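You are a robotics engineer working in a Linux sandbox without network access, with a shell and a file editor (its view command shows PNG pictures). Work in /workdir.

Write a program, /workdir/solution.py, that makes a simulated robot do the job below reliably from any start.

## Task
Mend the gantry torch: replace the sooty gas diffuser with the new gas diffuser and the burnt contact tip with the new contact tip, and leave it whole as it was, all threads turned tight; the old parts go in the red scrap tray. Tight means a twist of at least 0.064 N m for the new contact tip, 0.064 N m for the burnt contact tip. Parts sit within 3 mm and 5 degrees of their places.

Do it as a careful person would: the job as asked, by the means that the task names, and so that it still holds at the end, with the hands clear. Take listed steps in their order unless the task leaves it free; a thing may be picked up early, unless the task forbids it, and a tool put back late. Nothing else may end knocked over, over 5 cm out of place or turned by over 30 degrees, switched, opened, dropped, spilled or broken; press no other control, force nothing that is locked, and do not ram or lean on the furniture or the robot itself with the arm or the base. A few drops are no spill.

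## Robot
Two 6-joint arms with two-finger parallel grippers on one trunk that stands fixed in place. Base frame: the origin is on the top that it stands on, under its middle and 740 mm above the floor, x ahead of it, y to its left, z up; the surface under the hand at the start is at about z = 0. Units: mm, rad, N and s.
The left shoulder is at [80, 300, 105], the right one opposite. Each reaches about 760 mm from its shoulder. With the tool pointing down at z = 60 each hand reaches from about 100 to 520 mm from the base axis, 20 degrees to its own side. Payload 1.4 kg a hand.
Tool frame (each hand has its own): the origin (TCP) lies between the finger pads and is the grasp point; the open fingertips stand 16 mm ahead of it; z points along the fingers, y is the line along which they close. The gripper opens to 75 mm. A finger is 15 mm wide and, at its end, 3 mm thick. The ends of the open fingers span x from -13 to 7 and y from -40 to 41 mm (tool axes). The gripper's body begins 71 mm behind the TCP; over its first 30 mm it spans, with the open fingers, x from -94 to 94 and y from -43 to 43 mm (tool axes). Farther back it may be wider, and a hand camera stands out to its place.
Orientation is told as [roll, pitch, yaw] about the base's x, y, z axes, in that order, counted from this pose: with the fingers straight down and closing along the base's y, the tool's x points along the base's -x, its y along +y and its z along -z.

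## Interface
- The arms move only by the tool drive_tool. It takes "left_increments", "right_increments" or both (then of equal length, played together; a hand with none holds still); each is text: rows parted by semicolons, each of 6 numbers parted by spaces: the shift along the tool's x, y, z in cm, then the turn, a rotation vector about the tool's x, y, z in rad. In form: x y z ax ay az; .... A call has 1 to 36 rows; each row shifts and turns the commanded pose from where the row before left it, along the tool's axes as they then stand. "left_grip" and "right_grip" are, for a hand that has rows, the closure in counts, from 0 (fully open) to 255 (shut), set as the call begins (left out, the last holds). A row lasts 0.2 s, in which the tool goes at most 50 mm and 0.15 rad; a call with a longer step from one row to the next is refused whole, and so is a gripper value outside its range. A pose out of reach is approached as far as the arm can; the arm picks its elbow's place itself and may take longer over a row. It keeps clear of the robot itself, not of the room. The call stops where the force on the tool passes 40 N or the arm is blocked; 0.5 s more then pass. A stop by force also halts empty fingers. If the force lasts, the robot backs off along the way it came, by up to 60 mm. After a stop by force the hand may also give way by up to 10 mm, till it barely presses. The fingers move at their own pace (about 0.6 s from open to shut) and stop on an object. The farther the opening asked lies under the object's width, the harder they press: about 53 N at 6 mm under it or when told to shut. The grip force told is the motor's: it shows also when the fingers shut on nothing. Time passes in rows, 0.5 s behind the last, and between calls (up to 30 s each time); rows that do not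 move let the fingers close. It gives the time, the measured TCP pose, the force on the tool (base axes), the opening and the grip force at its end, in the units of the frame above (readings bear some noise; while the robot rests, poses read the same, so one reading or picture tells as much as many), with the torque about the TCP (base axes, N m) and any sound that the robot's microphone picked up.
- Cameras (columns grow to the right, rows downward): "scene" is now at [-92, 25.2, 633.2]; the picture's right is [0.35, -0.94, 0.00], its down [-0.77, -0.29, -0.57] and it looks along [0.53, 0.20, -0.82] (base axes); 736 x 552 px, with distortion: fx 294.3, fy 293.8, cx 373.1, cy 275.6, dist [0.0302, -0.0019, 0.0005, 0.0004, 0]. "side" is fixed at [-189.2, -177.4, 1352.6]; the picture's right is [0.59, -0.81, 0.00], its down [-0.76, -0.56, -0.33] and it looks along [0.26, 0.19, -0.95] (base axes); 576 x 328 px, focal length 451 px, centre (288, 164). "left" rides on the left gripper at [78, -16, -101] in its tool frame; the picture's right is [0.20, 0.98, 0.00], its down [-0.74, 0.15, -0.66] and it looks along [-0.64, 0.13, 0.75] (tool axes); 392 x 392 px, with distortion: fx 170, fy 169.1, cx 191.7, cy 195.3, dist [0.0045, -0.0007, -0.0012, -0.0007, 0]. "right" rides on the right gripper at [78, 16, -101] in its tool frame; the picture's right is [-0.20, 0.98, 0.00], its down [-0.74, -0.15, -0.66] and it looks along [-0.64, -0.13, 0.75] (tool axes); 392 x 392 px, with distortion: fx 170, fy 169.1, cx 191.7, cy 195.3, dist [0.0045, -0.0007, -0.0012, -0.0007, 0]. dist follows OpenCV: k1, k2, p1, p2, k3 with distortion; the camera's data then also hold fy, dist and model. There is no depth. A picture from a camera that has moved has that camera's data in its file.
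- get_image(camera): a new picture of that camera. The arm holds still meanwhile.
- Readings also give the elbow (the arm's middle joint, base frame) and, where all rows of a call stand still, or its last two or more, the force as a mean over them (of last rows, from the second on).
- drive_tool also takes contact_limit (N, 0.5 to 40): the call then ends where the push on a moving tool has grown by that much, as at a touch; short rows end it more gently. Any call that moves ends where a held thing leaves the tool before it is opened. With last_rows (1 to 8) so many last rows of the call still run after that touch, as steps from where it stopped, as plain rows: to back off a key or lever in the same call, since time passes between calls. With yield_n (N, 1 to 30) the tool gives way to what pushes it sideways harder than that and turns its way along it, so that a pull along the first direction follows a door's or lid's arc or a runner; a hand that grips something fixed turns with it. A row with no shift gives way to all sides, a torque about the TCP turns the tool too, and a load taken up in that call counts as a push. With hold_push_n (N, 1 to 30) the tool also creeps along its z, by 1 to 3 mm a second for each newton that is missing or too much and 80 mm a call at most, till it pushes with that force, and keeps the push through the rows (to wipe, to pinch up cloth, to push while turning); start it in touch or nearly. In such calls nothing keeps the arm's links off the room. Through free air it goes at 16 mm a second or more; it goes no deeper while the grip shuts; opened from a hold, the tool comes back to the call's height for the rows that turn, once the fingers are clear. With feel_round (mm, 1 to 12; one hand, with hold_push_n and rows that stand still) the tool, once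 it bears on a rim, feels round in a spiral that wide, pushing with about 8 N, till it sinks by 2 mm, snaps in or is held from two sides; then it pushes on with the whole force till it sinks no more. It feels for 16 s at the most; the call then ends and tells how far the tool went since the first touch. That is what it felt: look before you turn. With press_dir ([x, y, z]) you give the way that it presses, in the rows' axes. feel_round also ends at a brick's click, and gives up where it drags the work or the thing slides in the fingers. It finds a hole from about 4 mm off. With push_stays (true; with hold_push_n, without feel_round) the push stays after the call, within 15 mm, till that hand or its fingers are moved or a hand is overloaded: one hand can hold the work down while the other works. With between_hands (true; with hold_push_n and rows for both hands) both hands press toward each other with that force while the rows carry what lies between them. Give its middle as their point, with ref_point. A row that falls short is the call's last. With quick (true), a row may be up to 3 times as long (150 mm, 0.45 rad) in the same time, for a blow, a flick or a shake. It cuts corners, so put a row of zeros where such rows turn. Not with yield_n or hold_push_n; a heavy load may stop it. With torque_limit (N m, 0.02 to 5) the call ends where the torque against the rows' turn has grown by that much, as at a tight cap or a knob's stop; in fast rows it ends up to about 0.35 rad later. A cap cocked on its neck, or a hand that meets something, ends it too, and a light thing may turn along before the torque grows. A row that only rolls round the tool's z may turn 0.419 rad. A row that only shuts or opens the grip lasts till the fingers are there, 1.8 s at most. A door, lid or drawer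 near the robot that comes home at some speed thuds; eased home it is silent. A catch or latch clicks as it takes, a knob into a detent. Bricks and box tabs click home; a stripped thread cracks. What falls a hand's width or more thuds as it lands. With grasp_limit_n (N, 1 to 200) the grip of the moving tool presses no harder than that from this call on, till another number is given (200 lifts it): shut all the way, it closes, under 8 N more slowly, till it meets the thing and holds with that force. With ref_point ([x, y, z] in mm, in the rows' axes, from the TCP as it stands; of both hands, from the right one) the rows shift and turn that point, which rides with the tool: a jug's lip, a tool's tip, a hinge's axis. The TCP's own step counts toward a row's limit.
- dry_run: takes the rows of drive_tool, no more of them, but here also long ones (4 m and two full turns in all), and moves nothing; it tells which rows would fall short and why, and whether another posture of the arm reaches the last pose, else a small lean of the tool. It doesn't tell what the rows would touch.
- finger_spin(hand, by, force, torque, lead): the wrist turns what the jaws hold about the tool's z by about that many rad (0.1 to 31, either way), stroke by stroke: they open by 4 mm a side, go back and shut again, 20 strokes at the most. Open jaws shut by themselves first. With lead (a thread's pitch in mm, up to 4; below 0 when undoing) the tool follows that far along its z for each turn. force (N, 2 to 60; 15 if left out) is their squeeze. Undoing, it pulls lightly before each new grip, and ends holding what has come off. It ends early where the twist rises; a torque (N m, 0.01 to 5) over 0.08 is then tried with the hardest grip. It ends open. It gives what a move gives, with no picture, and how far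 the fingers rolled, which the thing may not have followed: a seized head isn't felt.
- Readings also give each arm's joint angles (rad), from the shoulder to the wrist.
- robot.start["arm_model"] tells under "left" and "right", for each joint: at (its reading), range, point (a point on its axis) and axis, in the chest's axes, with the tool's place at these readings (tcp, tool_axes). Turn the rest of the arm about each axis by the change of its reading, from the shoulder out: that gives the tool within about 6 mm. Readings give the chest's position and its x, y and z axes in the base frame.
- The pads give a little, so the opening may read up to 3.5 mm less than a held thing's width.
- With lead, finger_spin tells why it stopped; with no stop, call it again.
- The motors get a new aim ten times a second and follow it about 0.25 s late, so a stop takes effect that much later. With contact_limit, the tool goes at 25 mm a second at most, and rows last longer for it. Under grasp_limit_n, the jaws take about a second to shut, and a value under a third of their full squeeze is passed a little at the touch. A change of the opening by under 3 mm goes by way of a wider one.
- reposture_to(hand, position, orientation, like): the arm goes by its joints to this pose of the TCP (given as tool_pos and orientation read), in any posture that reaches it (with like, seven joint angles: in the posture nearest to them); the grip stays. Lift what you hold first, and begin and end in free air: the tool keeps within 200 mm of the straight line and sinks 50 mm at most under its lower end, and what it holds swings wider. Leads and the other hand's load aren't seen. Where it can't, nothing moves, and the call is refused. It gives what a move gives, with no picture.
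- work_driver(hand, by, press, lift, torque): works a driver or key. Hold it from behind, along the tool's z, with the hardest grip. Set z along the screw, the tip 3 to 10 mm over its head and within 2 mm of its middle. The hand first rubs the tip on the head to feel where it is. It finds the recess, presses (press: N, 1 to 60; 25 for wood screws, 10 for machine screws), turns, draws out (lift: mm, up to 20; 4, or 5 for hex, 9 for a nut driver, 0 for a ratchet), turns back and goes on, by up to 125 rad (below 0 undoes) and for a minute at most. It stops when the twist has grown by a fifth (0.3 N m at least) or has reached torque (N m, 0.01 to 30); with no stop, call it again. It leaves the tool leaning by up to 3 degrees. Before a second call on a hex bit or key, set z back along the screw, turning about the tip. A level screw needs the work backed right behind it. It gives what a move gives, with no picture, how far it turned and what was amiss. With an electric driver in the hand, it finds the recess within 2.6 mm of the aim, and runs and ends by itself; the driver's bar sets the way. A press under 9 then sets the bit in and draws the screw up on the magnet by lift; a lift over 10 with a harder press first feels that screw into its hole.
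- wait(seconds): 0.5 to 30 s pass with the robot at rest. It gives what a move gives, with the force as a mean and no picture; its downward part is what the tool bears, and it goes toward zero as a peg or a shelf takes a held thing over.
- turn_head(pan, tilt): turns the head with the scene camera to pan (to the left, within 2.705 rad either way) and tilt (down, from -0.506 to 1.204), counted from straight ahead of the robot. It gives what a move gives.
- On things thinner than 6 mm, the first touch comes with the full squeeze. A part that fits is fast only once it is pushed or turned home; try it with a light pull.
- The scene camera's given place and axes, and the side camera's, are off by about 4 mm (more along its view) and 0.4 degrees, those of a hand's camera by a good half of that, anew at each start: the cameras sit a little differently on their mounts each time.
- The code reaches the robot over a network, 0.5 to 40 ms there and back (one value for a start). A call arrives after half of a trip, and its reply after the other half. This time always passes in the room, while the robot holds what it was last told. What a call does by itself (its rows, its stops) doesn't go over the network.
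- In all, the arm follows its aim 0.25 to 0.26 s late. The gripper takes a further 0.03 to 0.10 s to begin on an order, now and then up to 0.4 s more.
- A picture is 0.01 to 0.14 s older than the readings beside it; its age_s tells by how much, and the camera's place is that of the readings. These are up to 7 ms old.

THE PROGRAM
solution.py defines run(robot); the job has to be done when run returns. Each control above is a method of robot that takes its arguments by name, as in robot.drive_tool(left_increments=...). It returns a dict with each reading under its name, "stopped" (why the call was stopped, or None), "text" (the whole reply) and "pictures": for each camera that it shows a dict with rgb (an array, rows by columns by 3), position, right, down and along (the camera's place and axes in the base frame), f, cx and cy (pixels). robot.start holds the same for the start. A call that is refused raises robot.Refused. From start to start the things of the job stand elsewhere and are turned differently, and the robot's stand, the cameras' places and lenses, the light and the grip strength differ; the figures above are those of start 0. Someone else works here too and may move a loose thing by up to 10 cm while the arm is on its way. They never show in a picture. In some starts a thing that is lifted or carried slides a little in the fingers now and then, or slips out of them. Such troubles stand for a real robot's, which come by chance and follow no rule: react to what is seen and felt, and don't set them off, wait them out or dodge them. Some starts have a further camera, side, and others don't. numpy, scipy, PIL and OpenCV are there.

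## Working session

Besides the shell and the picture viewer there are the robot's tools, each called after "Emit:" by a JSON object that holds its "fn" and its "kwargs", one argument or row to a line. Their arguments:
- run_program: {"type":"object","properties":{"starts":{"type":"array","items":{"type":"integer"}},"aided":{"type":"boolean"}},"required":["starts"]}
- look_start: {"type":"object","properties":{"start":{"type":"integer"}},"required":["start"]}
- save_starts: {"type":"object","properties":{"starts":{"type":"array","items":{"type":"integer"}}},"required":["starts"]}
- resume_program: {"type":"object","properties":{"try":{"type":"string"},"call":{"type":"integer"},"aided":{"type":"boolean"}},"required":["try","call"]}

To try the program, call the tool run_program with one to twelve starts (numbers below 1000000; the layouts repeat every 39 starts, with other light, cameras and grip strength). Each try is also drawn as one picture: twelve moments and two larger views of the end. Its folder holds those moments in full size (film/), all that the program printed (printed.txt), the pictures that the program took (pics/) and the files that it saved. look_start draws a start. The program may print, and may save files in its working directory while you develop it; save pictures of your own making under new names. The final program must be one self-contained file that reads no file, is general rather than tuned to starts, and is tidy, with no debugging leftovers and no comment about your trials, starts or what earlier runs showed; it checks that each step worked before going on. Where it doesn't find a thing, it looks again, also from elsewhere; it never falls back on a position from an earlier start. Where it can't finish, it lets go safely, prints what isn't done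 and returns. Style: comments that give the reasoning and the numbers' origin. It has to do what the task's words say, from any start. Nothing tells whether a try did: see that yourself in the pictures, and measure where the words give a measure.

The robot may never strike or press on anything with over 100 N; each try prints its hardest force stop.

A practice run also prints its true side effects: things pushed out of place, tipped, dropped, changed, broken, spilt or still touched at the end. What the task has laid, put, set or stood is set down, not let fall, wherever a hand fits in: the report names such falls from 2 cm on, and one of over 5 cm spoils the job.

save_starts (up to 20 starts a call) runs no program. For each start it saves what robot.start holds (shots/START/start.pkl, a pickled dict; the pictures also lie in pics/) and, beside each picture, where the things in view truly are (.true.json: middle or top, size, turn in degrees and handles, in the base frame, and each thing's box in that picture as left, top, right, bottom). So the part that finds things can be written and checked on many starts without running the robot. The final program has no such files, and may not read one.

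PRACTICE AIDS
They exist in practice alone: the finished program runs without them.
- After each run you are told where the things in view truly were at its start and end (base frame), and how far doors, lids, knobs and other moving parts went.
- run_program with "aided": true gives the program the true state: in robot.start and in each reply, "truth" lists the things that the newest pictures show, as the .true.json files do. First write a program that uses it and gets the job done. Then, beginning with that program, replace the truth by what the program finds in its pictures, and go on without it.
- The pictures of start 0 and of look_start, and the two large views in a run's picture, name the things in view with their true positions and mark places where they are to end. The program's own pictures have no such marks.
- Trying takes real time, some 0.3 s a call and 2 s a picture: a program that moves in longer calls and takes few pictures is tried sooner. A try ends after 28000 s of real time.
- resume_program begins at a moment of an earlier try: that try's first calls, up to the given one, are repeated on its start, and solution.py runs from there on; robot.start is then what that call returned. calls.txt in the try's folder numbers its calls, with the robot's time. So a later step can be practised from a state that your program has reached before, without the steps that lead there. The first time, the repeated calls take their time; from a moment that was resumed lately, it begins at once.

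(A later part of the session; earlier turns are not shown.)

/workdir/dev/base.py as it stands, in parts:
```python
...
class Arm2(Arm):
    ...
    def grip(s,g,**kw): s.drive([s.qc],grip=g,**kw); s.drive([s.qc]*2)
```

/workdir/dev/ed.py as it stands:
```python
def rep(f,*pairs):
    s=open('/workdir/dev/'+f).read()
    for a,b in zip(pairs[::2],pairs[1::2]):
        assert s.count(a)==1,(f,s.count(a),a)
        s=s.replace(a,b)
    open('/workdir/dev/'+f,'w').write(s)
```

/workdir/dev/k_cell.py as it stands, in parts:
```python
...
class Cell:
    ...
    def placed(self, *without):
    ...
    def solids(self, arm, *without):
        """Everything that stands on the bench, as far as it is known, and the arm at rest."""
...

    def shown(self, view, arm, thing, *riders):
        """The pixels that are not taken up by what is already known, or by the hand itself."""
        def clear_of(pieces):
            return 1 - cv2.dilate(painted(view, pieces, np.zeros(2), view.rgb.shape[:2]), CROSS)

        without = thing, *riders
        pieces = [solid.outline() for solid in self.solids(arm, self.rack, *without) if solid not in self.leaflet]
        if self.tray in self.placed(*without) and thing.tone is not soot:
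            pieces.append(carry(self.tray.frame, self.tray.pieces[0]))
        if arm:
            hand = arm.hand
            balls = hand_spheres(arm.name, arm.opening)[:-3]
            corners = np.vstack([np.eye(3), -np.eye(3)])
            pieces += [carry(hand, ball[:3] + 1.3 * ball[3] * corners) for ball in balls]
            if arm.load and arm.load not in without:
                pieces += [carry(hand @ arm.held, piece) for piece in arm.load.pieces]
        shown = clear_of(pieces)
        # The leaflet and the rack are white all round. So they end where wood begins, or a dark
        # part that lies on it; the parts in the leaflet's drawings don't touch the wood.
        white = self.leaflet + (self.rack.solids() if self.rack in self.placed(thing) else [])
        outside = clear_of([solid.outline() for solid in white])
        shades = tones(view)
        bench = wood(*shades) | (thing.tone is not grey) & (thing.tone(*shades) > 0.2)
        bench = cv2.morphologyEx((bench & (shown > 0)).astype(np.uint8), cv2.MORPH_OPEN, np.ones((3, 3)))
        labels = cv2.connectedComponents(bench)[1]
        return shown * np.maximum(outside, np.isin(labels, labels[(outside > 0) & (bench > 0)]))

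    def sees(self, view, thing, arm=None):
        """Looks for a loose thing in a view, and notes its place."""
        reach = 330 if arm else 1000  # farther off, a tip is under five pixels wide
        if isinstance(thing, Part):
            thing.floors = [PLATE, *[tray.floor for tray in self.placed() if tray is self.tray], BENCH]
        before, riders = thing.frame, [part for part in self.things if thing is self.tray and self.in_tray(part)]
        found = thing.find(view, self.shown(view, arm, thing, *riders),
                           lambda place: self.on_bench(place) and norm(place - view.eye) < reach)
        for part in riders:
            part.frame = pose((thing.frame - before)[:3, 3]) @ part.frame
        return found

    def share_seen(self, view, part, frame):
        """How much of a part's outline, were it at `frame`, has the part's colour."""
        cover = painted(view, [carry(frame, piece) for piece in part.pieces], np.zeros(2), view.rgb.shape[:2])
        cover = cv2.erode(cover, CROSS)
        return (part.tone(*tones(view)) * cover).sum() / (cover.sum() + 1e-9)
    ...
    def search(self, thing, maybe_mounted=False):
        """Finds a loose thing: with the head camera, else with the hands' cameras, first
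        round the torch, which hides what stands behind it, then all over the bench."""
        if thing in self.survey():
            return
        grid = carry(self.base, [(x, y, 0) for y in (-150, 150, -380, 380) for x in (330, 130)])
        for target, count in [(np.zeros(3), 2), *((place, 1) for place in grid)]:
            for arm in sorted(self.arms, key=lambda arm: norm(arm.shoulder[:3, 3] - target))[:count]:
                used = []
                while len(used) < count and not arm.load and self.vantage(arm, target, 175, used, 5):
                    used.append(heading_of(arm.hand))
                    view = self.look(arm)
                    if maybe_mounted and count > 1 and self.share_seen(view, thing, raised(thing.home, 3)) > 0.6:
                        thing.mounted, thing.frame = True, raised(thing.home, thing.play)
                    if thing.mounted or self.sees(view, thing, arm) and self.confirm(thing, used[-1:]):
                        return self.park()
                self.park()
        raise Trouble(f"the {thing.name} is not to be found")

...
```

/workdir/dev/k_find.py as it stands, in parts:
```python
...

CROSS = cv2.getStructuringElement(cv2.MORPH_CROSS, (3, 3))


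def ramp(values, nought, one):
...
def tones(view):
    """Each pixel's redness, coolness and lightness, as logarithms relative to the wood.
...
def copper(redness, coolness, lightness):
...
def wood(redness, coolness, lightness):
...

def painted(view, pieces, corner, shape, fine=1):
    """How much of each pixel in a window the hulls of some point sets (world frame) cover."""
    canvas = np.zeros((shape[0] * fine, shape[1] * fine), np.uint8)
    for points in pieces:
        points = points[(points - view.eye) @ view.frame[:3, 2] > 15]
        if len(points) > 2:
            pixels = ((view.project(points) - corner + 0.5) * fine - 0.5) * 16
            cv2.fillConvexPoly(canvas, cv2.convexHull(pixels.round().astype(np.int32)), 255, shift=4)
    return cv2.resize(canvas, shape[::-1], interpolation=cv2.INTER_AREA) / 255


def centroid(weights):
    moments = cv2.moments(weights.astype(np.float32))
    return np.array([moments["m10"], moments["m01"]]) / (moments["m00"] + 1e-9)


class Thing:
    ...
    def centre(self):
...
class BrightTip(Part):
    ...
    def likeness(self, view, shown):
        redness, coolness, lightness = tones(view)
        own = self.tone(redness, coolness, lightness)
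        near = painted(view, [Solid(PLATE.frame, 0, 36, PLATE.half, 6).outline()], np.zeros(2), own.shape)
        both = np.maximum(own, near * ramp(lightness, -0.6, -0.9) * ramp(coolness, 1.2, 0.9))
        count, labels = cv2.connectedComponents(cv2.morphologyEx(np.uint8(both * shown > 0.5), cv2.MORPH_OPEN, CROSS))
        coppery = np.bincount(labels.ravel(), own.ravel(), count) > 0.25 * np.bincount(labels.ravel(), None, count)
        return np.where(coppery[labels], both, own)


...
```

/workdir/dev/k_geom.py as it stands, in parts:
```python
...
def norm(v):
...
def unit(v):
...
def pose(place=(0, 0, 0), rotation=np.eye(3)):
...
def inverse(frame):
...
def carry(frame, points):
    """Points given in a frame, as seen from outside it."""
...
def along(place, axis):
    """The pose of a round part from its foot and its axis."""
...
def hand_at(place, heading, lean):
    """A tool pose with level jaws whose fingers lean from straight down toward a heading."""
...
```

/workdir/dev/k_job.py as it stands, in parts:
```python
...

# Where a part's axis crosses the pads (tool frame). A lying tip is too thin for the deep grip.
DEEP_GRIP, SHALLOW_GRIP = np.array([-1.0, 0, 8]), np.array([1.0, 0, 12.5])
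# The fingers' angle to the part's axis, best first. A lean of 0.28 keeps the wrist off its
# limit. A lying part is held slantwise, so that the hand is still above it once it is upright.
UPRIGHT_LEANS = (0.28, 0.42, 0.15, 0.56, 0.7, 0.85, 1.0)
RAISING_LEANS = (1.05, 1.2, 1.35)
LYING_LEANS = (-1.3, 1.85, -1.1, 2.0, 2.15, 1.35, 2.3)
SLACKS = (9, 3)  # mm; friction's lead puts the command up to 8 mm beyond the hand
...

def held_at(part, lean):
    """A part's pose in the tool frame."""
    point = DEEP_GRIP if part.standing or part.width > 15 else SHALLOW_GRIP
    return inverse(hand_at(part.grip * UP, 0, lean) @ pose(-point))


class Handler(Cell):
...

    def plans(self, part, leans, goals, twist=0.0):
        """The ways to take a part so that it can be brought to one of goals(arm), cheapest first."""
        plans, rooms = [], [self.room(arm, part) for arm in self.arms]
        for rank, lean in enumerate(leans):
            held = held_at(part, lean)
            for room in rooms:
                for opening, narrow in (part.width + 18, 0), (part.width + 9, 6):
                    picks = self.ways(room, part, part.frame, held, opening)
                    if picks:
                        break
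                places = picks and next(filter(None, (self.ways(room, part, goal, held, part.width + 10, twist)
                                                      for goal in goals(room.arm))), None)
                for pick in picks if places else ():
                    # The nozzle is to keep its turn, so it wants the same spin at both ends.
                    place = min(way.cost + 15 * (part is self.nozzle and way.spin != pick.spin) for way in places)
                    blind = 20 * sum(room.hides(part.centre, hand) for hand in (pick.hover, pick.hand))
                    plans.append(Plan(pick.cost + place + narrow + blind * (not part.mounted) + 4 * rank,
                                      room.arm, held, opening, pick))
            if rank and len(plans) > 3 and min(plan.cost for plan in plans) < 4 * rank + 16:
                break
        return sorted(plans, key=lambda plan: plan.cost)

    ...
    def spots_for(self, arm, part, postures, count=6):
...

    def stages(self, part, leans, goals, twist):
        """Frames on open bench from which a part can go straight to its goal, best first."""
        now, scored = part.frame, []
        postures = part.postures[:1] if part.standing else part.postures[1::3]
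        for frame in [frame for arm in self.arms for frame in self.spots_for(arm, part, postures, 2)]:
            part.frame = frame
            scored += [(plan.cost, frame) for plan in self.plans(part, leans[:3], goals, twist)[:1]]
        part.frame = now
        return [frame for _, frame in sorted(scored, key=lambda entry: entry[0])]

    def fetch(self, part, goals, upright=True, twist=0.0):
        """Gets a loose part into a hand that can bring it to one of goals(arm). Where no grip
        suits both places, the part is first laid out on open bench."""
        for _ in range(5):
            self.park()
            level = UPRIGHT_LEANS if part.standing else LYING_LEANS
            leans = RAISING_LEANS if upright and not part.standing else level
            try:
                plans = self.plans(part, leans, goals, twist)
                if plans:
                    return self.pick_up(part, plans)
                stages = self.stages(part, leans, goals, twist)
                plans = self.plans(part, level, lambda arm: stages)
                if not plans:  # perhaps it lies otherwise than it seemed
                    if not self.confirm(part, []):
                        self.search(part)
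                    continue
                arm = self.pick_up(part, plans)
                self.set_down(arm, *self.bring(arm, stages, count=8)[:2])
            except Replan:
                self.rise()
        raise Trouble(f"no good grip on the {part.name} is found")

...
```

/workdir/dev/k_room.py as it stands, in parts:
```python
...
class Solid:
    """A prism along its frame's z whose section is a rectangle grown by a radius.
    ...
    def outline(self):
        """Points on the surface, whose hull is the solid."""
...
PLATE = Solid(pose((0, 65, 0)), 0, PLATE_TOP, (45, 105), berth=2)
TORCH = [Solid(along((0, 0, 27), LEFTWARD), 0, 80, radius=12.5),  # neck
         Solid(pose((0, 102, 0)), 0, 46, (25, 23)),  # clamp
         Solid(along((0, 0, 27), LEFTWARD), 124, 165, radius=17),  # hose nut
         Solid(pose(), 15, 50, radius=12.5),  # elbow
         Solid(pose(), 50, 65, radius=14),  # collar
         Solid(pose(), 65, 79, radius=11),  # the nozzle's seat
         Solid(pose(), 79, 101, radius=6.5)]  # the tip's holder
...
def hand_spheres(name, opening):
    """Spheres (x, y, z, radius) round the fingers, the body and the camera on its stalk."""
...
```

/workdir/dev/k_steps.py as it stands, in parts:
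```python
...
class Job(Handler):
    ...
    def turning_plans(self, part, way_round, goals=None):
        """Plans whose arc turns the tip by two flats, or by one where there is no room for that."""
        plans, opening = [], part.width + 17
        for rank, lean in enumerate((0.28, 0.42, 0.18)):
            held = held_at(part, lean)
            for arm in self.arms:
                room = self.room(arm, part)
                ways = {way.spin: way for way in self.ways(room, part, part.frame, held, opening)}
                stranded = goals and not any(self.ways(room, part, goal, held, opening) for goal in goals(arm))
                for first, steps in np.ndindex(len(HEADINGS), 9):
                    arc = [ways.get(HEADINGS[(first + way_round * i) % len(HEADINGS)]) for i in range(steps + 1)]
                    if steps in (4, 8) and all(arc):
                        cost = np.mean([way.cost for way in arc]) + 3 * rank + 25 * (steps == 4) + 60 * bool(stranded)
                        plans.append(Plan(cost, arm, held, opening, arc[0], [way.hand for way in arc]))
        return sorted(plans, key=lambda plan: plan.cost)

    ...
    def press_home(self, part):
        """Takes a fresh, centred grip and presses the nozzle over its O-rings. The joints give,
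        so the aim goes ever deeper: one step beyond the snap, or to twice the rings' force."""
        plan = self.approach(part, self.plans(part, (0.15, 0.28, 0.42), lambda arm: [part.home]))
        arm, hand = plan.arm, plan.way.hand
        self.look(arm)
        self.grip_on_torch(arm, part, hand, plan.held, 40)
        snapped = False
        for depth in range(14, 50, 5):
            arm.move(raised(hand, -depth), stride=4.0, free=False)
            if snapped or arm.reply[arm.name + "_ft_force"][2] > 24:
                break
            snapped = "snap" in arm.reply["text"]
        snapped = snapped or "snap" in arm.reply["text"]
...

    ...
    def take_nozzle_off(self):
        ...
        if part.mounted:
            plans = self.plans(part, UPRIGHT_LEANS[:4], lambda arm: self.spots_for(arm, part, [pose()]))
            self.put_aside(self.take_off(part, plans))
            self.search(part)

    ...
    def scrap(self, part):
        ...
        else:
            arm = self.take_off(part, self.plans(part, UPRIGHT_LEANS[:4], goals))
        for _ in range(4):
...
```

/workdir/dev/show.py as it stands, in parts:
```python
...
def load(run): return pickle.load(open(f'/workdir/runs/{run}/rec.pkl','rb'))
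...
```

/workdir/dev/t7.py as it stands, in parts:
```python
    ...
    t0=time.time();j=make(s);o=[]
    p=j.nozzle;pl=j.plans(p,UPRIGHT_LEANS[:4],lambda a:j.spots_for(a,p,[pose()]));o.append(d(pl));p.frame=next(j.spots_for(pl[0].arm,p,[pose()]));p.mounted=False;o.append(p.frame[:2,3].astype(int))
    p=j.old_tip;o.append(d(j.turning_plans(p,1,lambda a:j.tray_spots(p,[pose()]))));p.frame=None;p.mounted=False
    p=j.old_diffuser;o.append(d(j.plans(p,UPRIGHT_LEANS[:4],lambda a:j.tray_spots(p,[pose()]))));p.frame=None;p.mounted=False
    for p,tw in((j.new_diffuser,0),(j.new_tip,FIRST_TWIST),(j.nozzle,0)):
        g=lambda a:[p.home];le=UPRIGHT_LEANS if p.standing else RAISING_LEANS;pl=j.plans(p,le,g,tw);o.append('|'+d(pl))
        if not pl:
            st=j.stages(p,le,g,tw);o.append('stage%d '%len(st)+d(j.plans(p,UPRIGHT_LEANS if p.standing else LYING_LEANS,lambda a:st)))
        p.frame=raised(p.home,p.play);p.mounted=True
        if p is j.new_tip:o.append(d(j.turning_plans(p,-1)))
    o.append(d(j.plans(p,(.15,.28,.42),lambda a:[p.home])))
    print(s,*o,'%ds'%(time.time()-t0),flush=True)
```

View /workdir/pics/s.png

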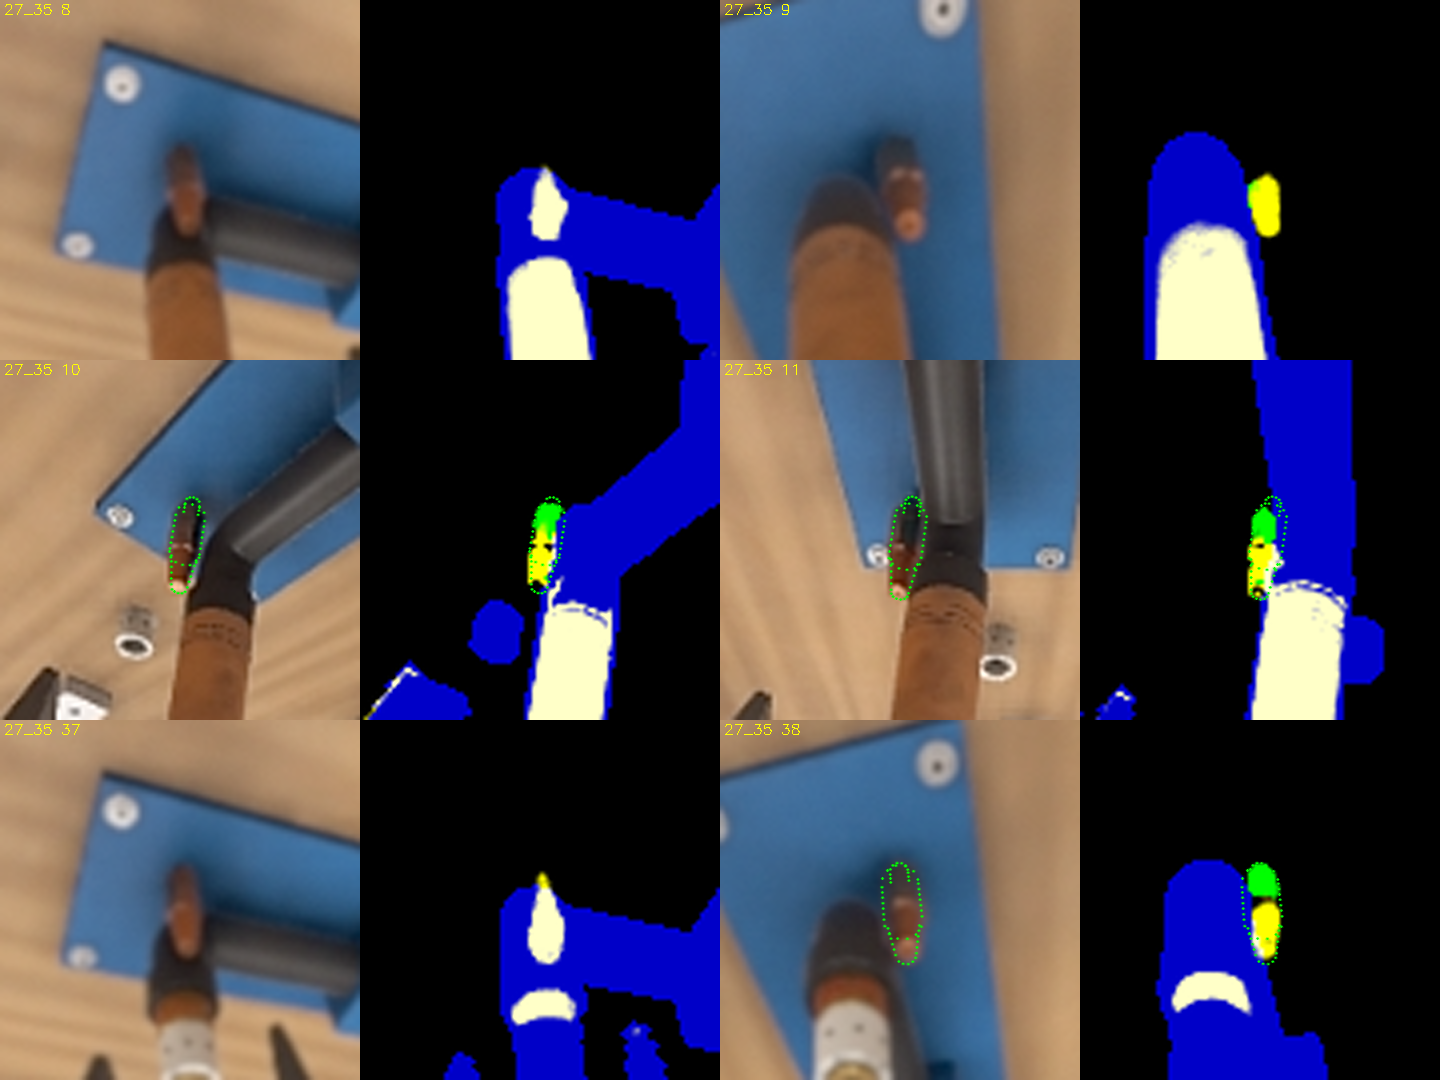

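```bash
cd /workdir/dev; cat > e.py <<'EOF'
from ed import rep
rep('k_room.py','''TORCH = [Solid(along((0, 0, 27), LEFTWARD), 0, 80, radius=12.5),  # neck
         Solid(pose((0, 102, 0)), 0, 46, (25, 23)),  # clamp
         Solid(along((0, 0, 27), LEFTWARD), 124, 165, radius=17),  # hose nut
         Solid(pose(), 15, 50, radius=12.5),  # elbow
         Solid(pose(), 50, 65, radius=14),  # collar
''','''BLACK_NECK = [Solid(along((0, 0, 27), LEFTWARD), 0, 80, radius=12),  # its level run
              Solid(pose(), 23, 50, radius=12.5),  # elbow
              Solid(pose(), 50, 65, radius=14)]  # collar
TORCH = [*BLACK_NECK,
         Solid(pose((0, 102, 0)), 0, 46, (25, 23)),  # clamp
         Solid(along((0, 0, 27), LEFTWARD), 124, 165, radius=17),  # hose nut
''')
rep('k_find.py','''def centroid(weights):''','''def clear_of(view, pieces):
    """The pixels that the hulls of some point sets leave free, with a pixel to spare."""
    return 1 - cv2.dilate(painted(view, pieces), CROSS)


def centroid(weights):''','''def painted(view, pieces, corner, shape, fine=1):
    """How much of each pixel in a window the hulls of some point sets (world frame) cover."""
''','''def painted(view, pieces, corner=(0, 0), shape=None, fine=1):
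    """How much of each pixel (in a window) the hulls of some point sets (world frame) cover."""
    shape = shape or view.rgb.shape[:2]
''','''        near = painted(view, [Solid(PLATE.frame, 0, 36, PLATE.half, 6).outline()], np.zeros(2), own.shape)
''','''        near = (painted(view, [Solid(PLATE.frame, 0, 36, PLATE.half, 6).outline()])
                * clear_of(view, [solid.outline() for solid in BLACK_NECK]))
''')
s=open('k_cell.py').read()
a=s.index('    def shown(');b=s.index('    def sees(')
s=s[:a]+'''    def shown(self, view, arm, thing, *riders):
        """The pixels that are not taken up by what is already known, or by the hand itself."""
        without, shades = (thing, *riders), tones(view)
        pieces = [solid.outline() for solid in self.solids(arm, self.rack, *without)
                  if solid not in self.leaflet + BLACK_NECK]
        if self.tray in self.placed(*without) and thing.tone is not soot:
            pieces.append(carry(self.tray.frame, self.tray.pieces[0]))
        if arm:
            hand = arm.hand
            balls = hand_spheres(arm.name, arm.opening)[:-3]
            corners = np.vstack([np.eye(3), -np.eye(3)])
            pieces += [carry(hand, ball[:3] + 1.3 * ball[3] * corners) for ball in balls]
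            if arm.load and arm.load not in without:
                pieces += [carry(hand @ arm.held, piece) for piece in arm.load.pieces]
        shown = clear_of(view, pieces)
        # Copper that shows well within the black neck stands in front of it.
        neck = np.uint8(clear_of(view, [solid.outline() for solid in BLACK_NECK]) == 0)
        before = cv2.erode(neck, disc(3)) * shown * (thing.tone is copper) * (copper(*shades) > 0.5)
        before = cv2.dilate(cv2.morphologyEx(np.uint8(before), cv2.MORPH_OPEN, disc(1)), disc(8))
        shown = shown * np.maximum(1 - neck, before)
        # The leaflet and the rack are white all round. So they end where wood begins, or a dark
        # part that lies on it; the parts in the leaflet's drawings don't touch the wood.
        white = self.leaflet + (self.rack.solids() if self.rack in self.placed(thing) else [])
        insides = [clear_of(view, [solid.outline()]) == 0 for solid in white]
        inside = np.any([neck < 0, *insides], 0)
        bench = wood(*shades) | (thing.tone is not grey) & (thing.tone(*shades) > 0.2)
        bench = cv2.morphologyEx(np.uint8(bench & (shown > 0)), cv2.MORPH_OPEN, np.ones((3, 3)))
        labels = cv2.connectedComponents(bench)[1]
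        islands = cv2.connectedComponents(np.uint8(inside & ~np.isin(labels, labels[~inside & (bench > 0)])))[1]
        largest = [np.bincount(islands[mask & (islands > 0)], minlength=1).argmax() for mask in insides]
        return shown * ((islands == 0) | ~np.isin(islands, largest))

'''+s[b:]
open('k_cell.py','w').write(s)
rep('k_find.py','''CROSS = cv2.getStructuringElement(cv2.MORPH_CROSS, (3, 3))

''','''
def disc(radius):
    return cv2.getStructuringElement(cv2.MORPH_ELLIPSE, (2 * radius + 1,) * 2)

''')
for f in 'k_find.py','k_cell.py','k_steps.py':
    s=open(f).read().replace('CROSS','disc(1)').replace(', np.zeros(2), view.rgb.shape[:2])',')');open(f,'w').write(s)
rep('k_cell.py','''        reach = 330 if arm else 1000  # farther off, a tip is under five pixels wide
        if isinstance(thing, Part):
''','''        reach = np.inf
        if isinstance(thing, Part):
            reach = 30 * thing.width if arm else reach  # farther off, it is under six pixels wide
''','''        grid = carry(self.base, [(x, y, 0) for y in (-150, 150, -380, 380) for x in (330, 130)])
''','''        grid = carry(self.base, [(x, y, 0) for y in (-150, 150, -380, 380) for x in (300, 130, 450)])
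''')
rep('k_job.py','''# Where a part's axis crosses the pads (tool frame). A lying tip is too thin for the deep grip.
DEEP_GRIP, SHALLOW_GRIP = np.array([-1.0, 0, 8]), np.array([1.0, 0, 12.5])
''','''# Where a part's axis crosses the pads (tool frame). A lying tip is too thin for the deep grip;
# the corner grip is for one that stands close against something.
DEEP_GRIP, SHALLOW_GRIP, CORNER_GRIP = np.array([(-1, 0, 8), (1, 0, 12.5), (-2, 0, 11.5)])
''','''RAISING_LEANS = (1.05, 1.2, 1.35)
''','''CORNER_LEANS = (0.72, 0.85)  # from 0.7 on, the fingers' slanting edge stays behind their tips
RAISING_LEANS = (1.05, 1.2, 1.35)
''','''def held_at(part, lean):
    """A part's pose in the tool frame."""
    point = DEEP_GRIP if part.standing or part.width > 15 else SHALLOW_GRIP
    return inverse(hand_at(part.grip * UP, 0, lean) @ pose(-point))
''','''def grips_on(part, leans, point=DEEP_GRIP):
    """A part's poses in the tool frame."""
    return [inverse(hand_at(part.grip * UP, 0, lean) @ pose(-point)) for lean in leans]
''','def plans(self, part, leans, goals, twist=0.0):','def plans(self, part, grips, goals, twist=0.0):',
'''        for rank, lean in enumerate(leans):
            held = held_at(part, lean)
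''','''        for rank, held in enumerate(grips):
''','def stages(self, part, leans, goals, twist):','def stages(self, part, grips, goals, twist):','self.plans(part, leans[:3], goals, twist)','self.plans(part, grips[:3], goals, twist)',
'''            level = UPRIGHT_LEANS if part.standing else LYING_LEANS
            leans = RAISING_LEANS if upright and not part.standing else level
            try:
                plans = self.plans(part, leans, goals, twist)
''','''            if part.standing:
                grips = level = grips_on(part, UPRIGHT_LEANS) + grips_on(part, CORNER_LEANS, CORNER_GRIP)
            else:
                point = DEEP_GRIP if part.width > 15 else SHALLOW_GRIP
                level = grips_on(part, LYING_LEANS, point)
                grips = grips_on(part, RAISING_LEANS, point) if upright else level
            try:
                plans = self.plans(part, grips, goals, twist)
''','self.stages(part, leans, goals, twist)','self.stages(part, grips, goals, twist)')
rep('k_steps.py','''        for rank, lean in enumerate((0.28, 0.42, 0.18)):
            held = held_at(part, lean)
''','''        for rank, held in enumerate(grips_on(part, (0.28, 0.42, 0.18))):
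''','self.plans(part, (0.15, 0.28, 0.42), lambda','self.plans(part, grips_on(part, (0.15, 0.28, 0.42)), lambda',
'''            plans = self.plans(part, UPRIGHT_LEANS[:4], lambda arm: self.spots_for(arm, part, [pose()]))
''','''            plans = self.plans(part, grips_on(part, UPRIGHT_LEANS[:4]), lambda arm: self.spots_for(arm, part, [pose()]))
''','self.plans(part, UPRIGHT_LEANS[:4], goals))','self.plans(part, grips_on(part, UPRIGHT_LEANS[:4]), goals))')
rep('t7.py','pl=j.plans(p,UPRIGHT_LEANS[:4],lambda a:j.spots','pl=j.plans(p,grips_on(p,UPRIGHT_LEANS[:4]),lambda a:j.spots','j.plans(p,UPRIGHT_LEANS[:4],lambda a:j.tray','j.plans(p,grips_on(p,UPRIGHT_LEANS[:4]),lambda a:j.tray',
'le=UPRIGHT_LEANS if p.standing else RAISING_LEANS;','le=grips_on(p,UPRIGHT_LEANS)+grips_on(p,CORNER_LEANS,CORNER_GRIP) if p.standing else grips_on(p,RAISING_LEANS,SHALLOW_GRIP);',
'j.plans(p,UPRIGHT_LEANS if p.standing else LYING_LEANS,lambda a:st)','j.plans(p,le if p.standing else grips_on(p,LYING_LEANS,SHALLOW_GRIP),lambda a:st)','j.plans(p,(.15,.28,.42),','j.plans(p,grips_on(p,(.15,.28,.42)),')
EOF
python3 e.py; python3 -c "
import cv2;print(cv2.getStructuringElement(cv2.MORPH_ELLIPSE,(3,3)))"; export OMP_NUM_THREADS=1; python3 t7.py 35 11 2 & python3 t10.py "new gas" 27_3 2>&1 | head; python3 t10.py "new contact" 27_35:8,9,37,38,10,11 -v 2>&1 | head -30; wait
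```

```text
[[0 1 0]
 [1 1 1]
 [0 1 0]]
35 r59/0.28/4 [-130  140] r-29/0.28/7x9 r29/0.28/12 |r14/0.28/11 |r14/0.72/63 r90/0.28/1x9 |r59/0.28/4 r29/0.42/12 10s
11 r59/0.42/6 [  45 -110] l-119/0.28/7x9 l-59/0.28/13 |r75/0.28/11 |l-119/0.28/10 l0/0.28/1x9 |l-45/0.28/3 l-59/0.42/12 13s
27_3 #19 left lying170 fit0.70 err[-71.  551.8   0. ] votes 0.70/0.70/up0.23
27_3 #32 left lying0 fit0.70 err[-70.8 551.8   0. ] votes 0.70/0.70/up0.21
27_3 #45 left lying20 fit0.72 err[-66.8 551.2   0. ] votes 0.72/0.72/up0.24
27_3 #58 left lying0 fit0.70 err[-70.  551.3   0. ] votes 0.70/0.70/up0.22
27_3 #71 left lying20 fit0.72 err[-67.9 551.3   0. ] votes 0.72/0.72/up0.24
27_3 #84 left lying160 fit0.69 err[-71.6 552.2   0. ] votes 0.69/0.69/up0.24
27_3 good 32 [0.64 0.97]
2 r59/0.42/6 [-130   65] l-119/0.42/11x9 l-59/0.28/12 |l-105/0.28/12 |r-14/0.15/23 r105/0.28/1x9 |r59/0.42/6 r45/0.42/12 13s
27_35 #0 head NO
27_35 #2 right lying160 fit0.74 err[ 18.6  -7.3 -17.5] votes 0.74/0.72/up0.68
27_35 #3 right up fit0.66 err[ 0.6  4.3 -0.5] votes 0.91/0.81/up0.91
27_35 #5 left up fit0.79 err[ 3.9 -0.7 -0.5] votes 1.16/1.14/up1.16
27_35 #6 left up fit0.80 err[ 0.7 -0.8 -0.5] votes 1.26/1.00/up1.26
27_35 #7 head up fit0.63 err[ 3.3  0.4 -0.5] votes 1.19/0.86/up1.19
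27_35 #8 right up fit0.84 err[ 4.4  2.6 -0.5] votes 1.36/0.98/up1.36
27_35 #9 right NO
27_35 #10 left up fit0.76 err[ 0.8 -0.3 -0.5] votes 1.35/0.98/up1.35
27_35 #11 left up fit0.81 err[ 0.4 -0.5 -0.5] votes 1.38/1.07/up1.38
27_35 #12 left up fit0.74 err[ 5.  -0.3 -0.5] votes 1.36/0.78/up1.36
27_35 #13 right up fit0.80 err[ 4.3  3.8 -0.5] votes 1.40/0.99/up1.40
27_35 #14 right up fit0.88 err[ 1.3  2.2 -0.5] votes 1.48/1.02/up1.48
27_35 #15 head up fit0.63 err[ 3.1  0.3 -0.5] votes 1.29/0.77/up1.29
27_35 #16 right NO
27_35 #17 right up fit0.79 err[ 6.8 -1.7 -0.5] votes 1.35/1.00/up1.35
27_35 #20 right up fit0.73 err[ 3.2 -1.3 -0.5] votes 1.30/1.01/up1.30
27_35 #21 right up fit0.79 err[ 1.8 -1.3 -0.5] votes 1.34/1.09/up1.34
27_35 #22 right up fit0.81 err[ 1.7 -0.9 -0.5] votes 1.38/1.17/up1.38
27_35 #23 right up fit0.81 err[ 1.7 -1.1 -0.5] votes 1.41/1.25/up1.41
27_35 #27 right up fit0.80 err[ 3.   1.6 -0.5] votes 1.42/0.88/up1.42
27_35 #31 right up fit0.87 err[ 2.8  3.6 -0.5] votes 1.50/1.08/up1.50
27_35 #32 right up fit0.87 err[ 3.1  4.3 -0.5] votes 1.54/1.02/up1.54
27_35 #33 right up fit0.76 err[ 3.3  1.8 -0.5] votes 1.45/0.95/up1.45
27_35 #34 right up fit0.81 err[ 3.3  1.7 -0.5] votes 1.46/1.10/up1.46
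27_35 #35 right up fit0.76 err[ 3.2  1.7 -0.5] votes 1.41/1.05/up1.41
27_35 #37 right up fit0.83 err[ 5.2  2.9 -0.5] votes 1.46/1.30/up1.46
27_35 #38 right up fit0.82 err[ 1.   2.  -0.5] votes 1.44/0.93/up1.44
27_35 #39 right up fit0.86 err[ 3.9  2.3 -0.5] votes 1.50/1.24/up1.50
27_35 #40 right up fit0.83 err[ 1.3  2.4 -0.5] votes 1.48/1.03/up1.48
```

View /workdir/pics/s.png

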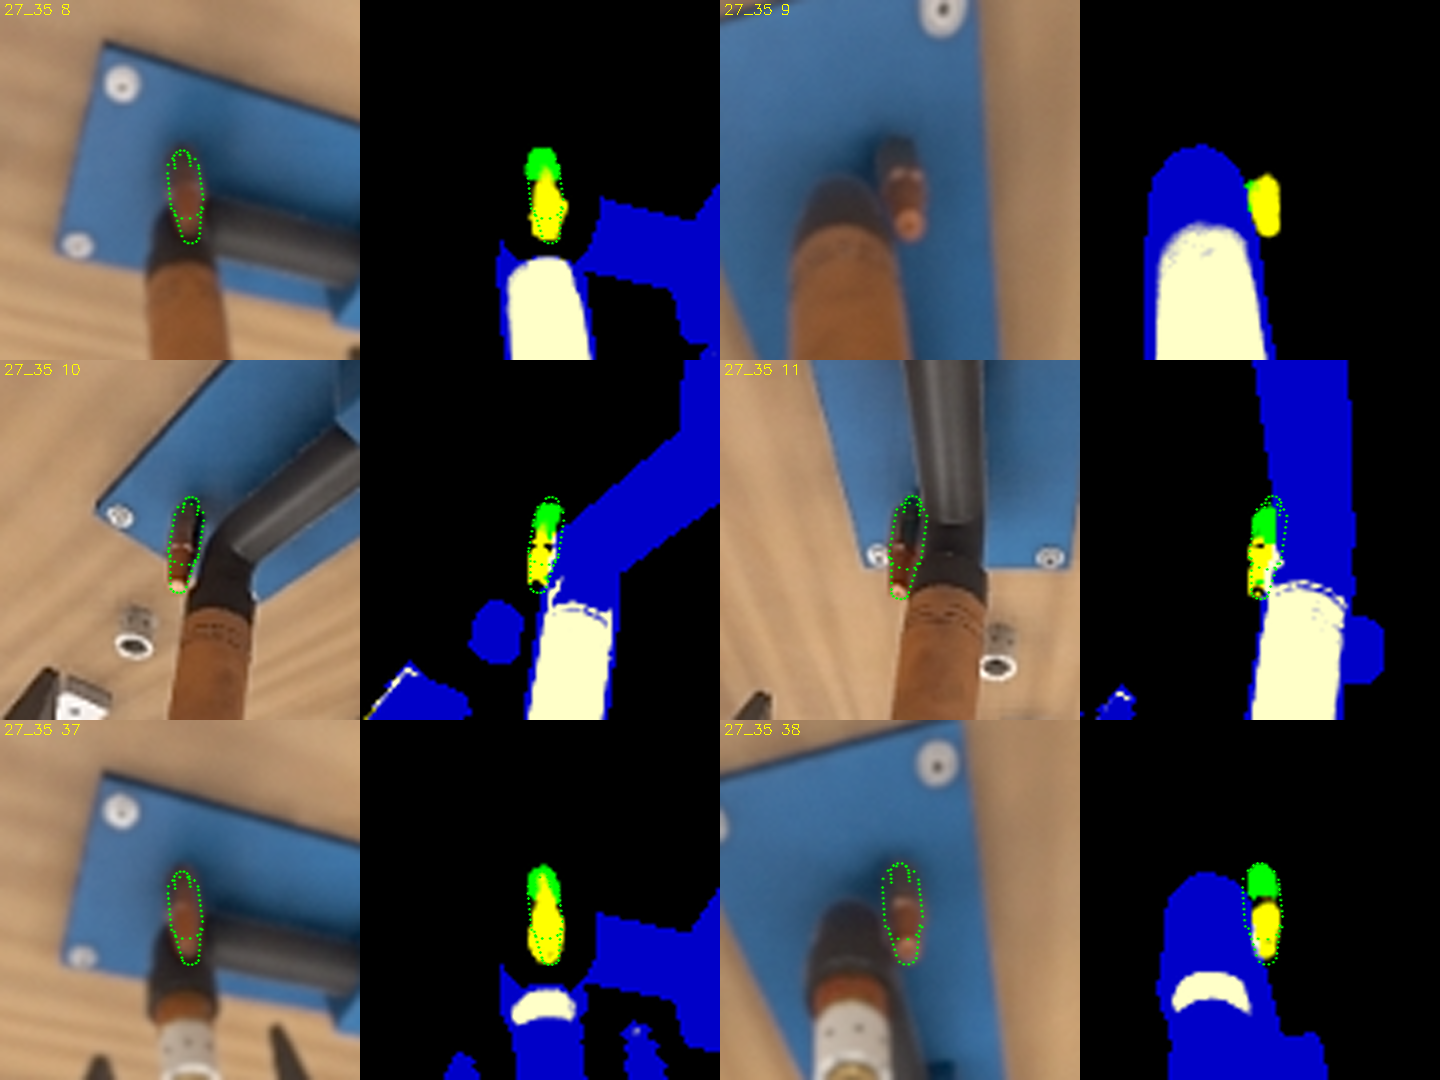

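```bash
cd /workdir/dev; cat > e.py <<'EOF'
from ed import rep
rep('k_cell.py','''            part.frame = pose((thing.frame - before)[:3, 3]) @ part.frame
        return found
''','''            part.frame = pose((thing.frame - before)[:3, 3]) @ part.frame
        if found and isinstance(thing, Part) and thing.standing:
            # Against the black neck a part looks longer, and so farther; but it can't be in the neck.
            out = thing.centre * FLAT - np.clip(thing.centre[1], 0, 80) * LEFTWARD
            thing.frame = pose(unit(out) * max(13 + thing.radius - norm(out), 0)) @ thing.frame
        return found
''')
EOF
python3 e.py; export OMP_NUM_THREADS=1; python3 v.py r27_3 19 19:86,358,10,80
```

```text
(no output)
```

View /workdir/pics/s.png

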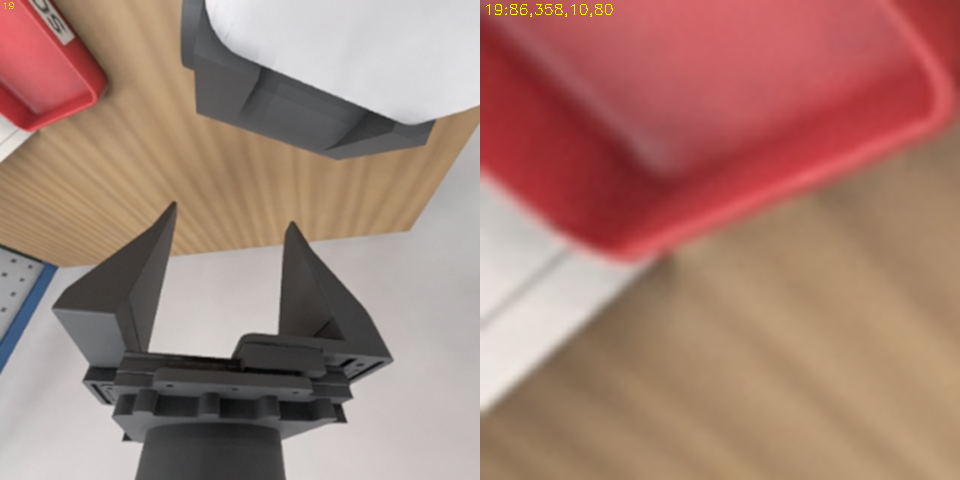

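```bash
cd /workdir/dev; export OMP_NUM_THREADS=1; (timeout 500 python3 t10.py "new contact" 26_1 26_12 26_33 26_38 26_5 27_2 22_11 22_8 2>&1 | cut -c1-110 > /tmp/a.txt) & timeout 500 python3 t10.py "new gas" 26_1 26_12 26_33 26_38 26_5 27_2 27_6 2>&1 | cut -c1-110 >/tmp/b.txt; wait; grep -c . /tmp/a.txt /tmp/b.txt; grep -v NO /tmp/a.txt | head -50; grep -c NO /tmp/a.txt; cat /tmp/b.txt | head -40
```

```text
/tmp/a.txt:38
/tmp/b.txt:11
26_1 #0 head lying170 fit0.75 err[-3.1  0.5 -0.5] votes 0.73/0.73/up0.46
26_1 #7 head lying170 fit0.84 err[-3.   0.5 -0.5] votes 1.11/1.10/up0.69
26_1 #11 head lying170 fit0.83 err[-3.5  0.8 -0.5] votes 1.38/1.37/up0.89
26_1 #28 right lying-10 fit0.96 err[ 3.4 -0.5 -0.5] votes 1.60/1.53/up1.23
26_1 #29 right lying-10 fit0.96 err[ 2.9 -1.3 -0.5] votes 1.68/1.58/up1.39
26_1 good 9 [0.79 0.82]
26_12 #39 right up fit1.00 err[-0.5 -4.3 -0.5] votes 1.70/1.40/up1.70
26_12 good 10 [0.73 0.83]
26_33 #41 right lying70 fit0.84 err[ 1.5  2.9 -0.5] votes 1.10/1.04/up0.58
26_33 #42 right lying59 fit0.85 err[ 2.   2.8 -0.5] votes 1.31/1.28/up0.70
26_33 good 20 [0.67 0.95]
26_38 #24 left up fit0.99 err[ 0.6 -3.4 -0.5] votes 1.69/0.89/up1.69
26_38 #25 left up fit0.97 err[-1.8 -6.9 -0.5] votes 1.75/0.75/up1.75
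26_38 #27 left up fit0.85 err[-1.7 -5.2 -0.5] votes 1.40/1.06/up1.40
26_38 good 17 [0.72 0.93]
26_5 good 19 [0.91 1.  ]
27_2 #5 left lying90 fit0.86 err[  1.9 -21.5 -17.5] votes 1.00/0.98/up0.98
27_2 #8 right up fit0.79 err[ 3.1  2.1 -0.5] votes 1.08/0.89/up1.08
27_2 #30 left up fit0.83 err[ 2.8 -2.3 -0.5] votes 1.55/1.19/up1.55
27_2 #31 left up fit0.87 err[ 2.9 -2.2 -0.5] votes 1.56/1.39/up1.56
27_2 #32 left up fit0.83 err[ 2.5 -2.  -0.5] votes 1.53/1.38/up1.53
27_2 #34 right up fit0.85 err[ 3.7 -1.8 -0.5] votes 1.54/1.34/up1.54
27_2 #35 right up fit0.95 err[ 2.8 -1.6 -0.5] votes 1.64/1.48/up1.64
27_2 good 9 [0.7  0.82]
22_11 #15 left lying-120 fit0.94 err[-13.6 -23.4 -25.5] votes 1.62/1.61/up1.58
22_11 good 22 [0.67 0.87]
22_8 #29 right lying-10 fit0.91 err[-2.1 -2.7 -0.5] votes 1.60/1.57/up1.03
22_8 #32 right lying0 fit0.93 err[-2.4 -2.7 -0.5] votes 1.64/1.57/up0.95
22_8 #33 right lying0 fit0.92 err[-2.  -2.5 -0.5] votes 1.67/1.59/up0.97
22_8 good 10 [0.79 0.87]
8
26_1 good 13 [0.95 1.03]
26_12 #25 right lying100 fit0.68 err[262.9 179.    0. ] votes 0.67/0.67/up0.18
26_12 #26 right lying0 fit0.79 err[266.3 179.3  -0. ] votes 1.02/1.02/up0.30
26_12 good 17 [0.88 1.03]
26_33 good 16 [0.75 1.03]
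26_38 #25 left up fit1.03 err[-1.9 -2.9  0. ] votes 1.90/0.63/up1.90
26_38 good 13 [0.95 1.03]
26_5 #15 right lying10 fit0.63 err[223.4 127.7   0. ] votes 0.63/0.63/up0.24
26_5 good 12 [0.95 1.03]
27_2 good 16 [0.76 1.03]
27_6 good 12 [0.85 1.03]
```

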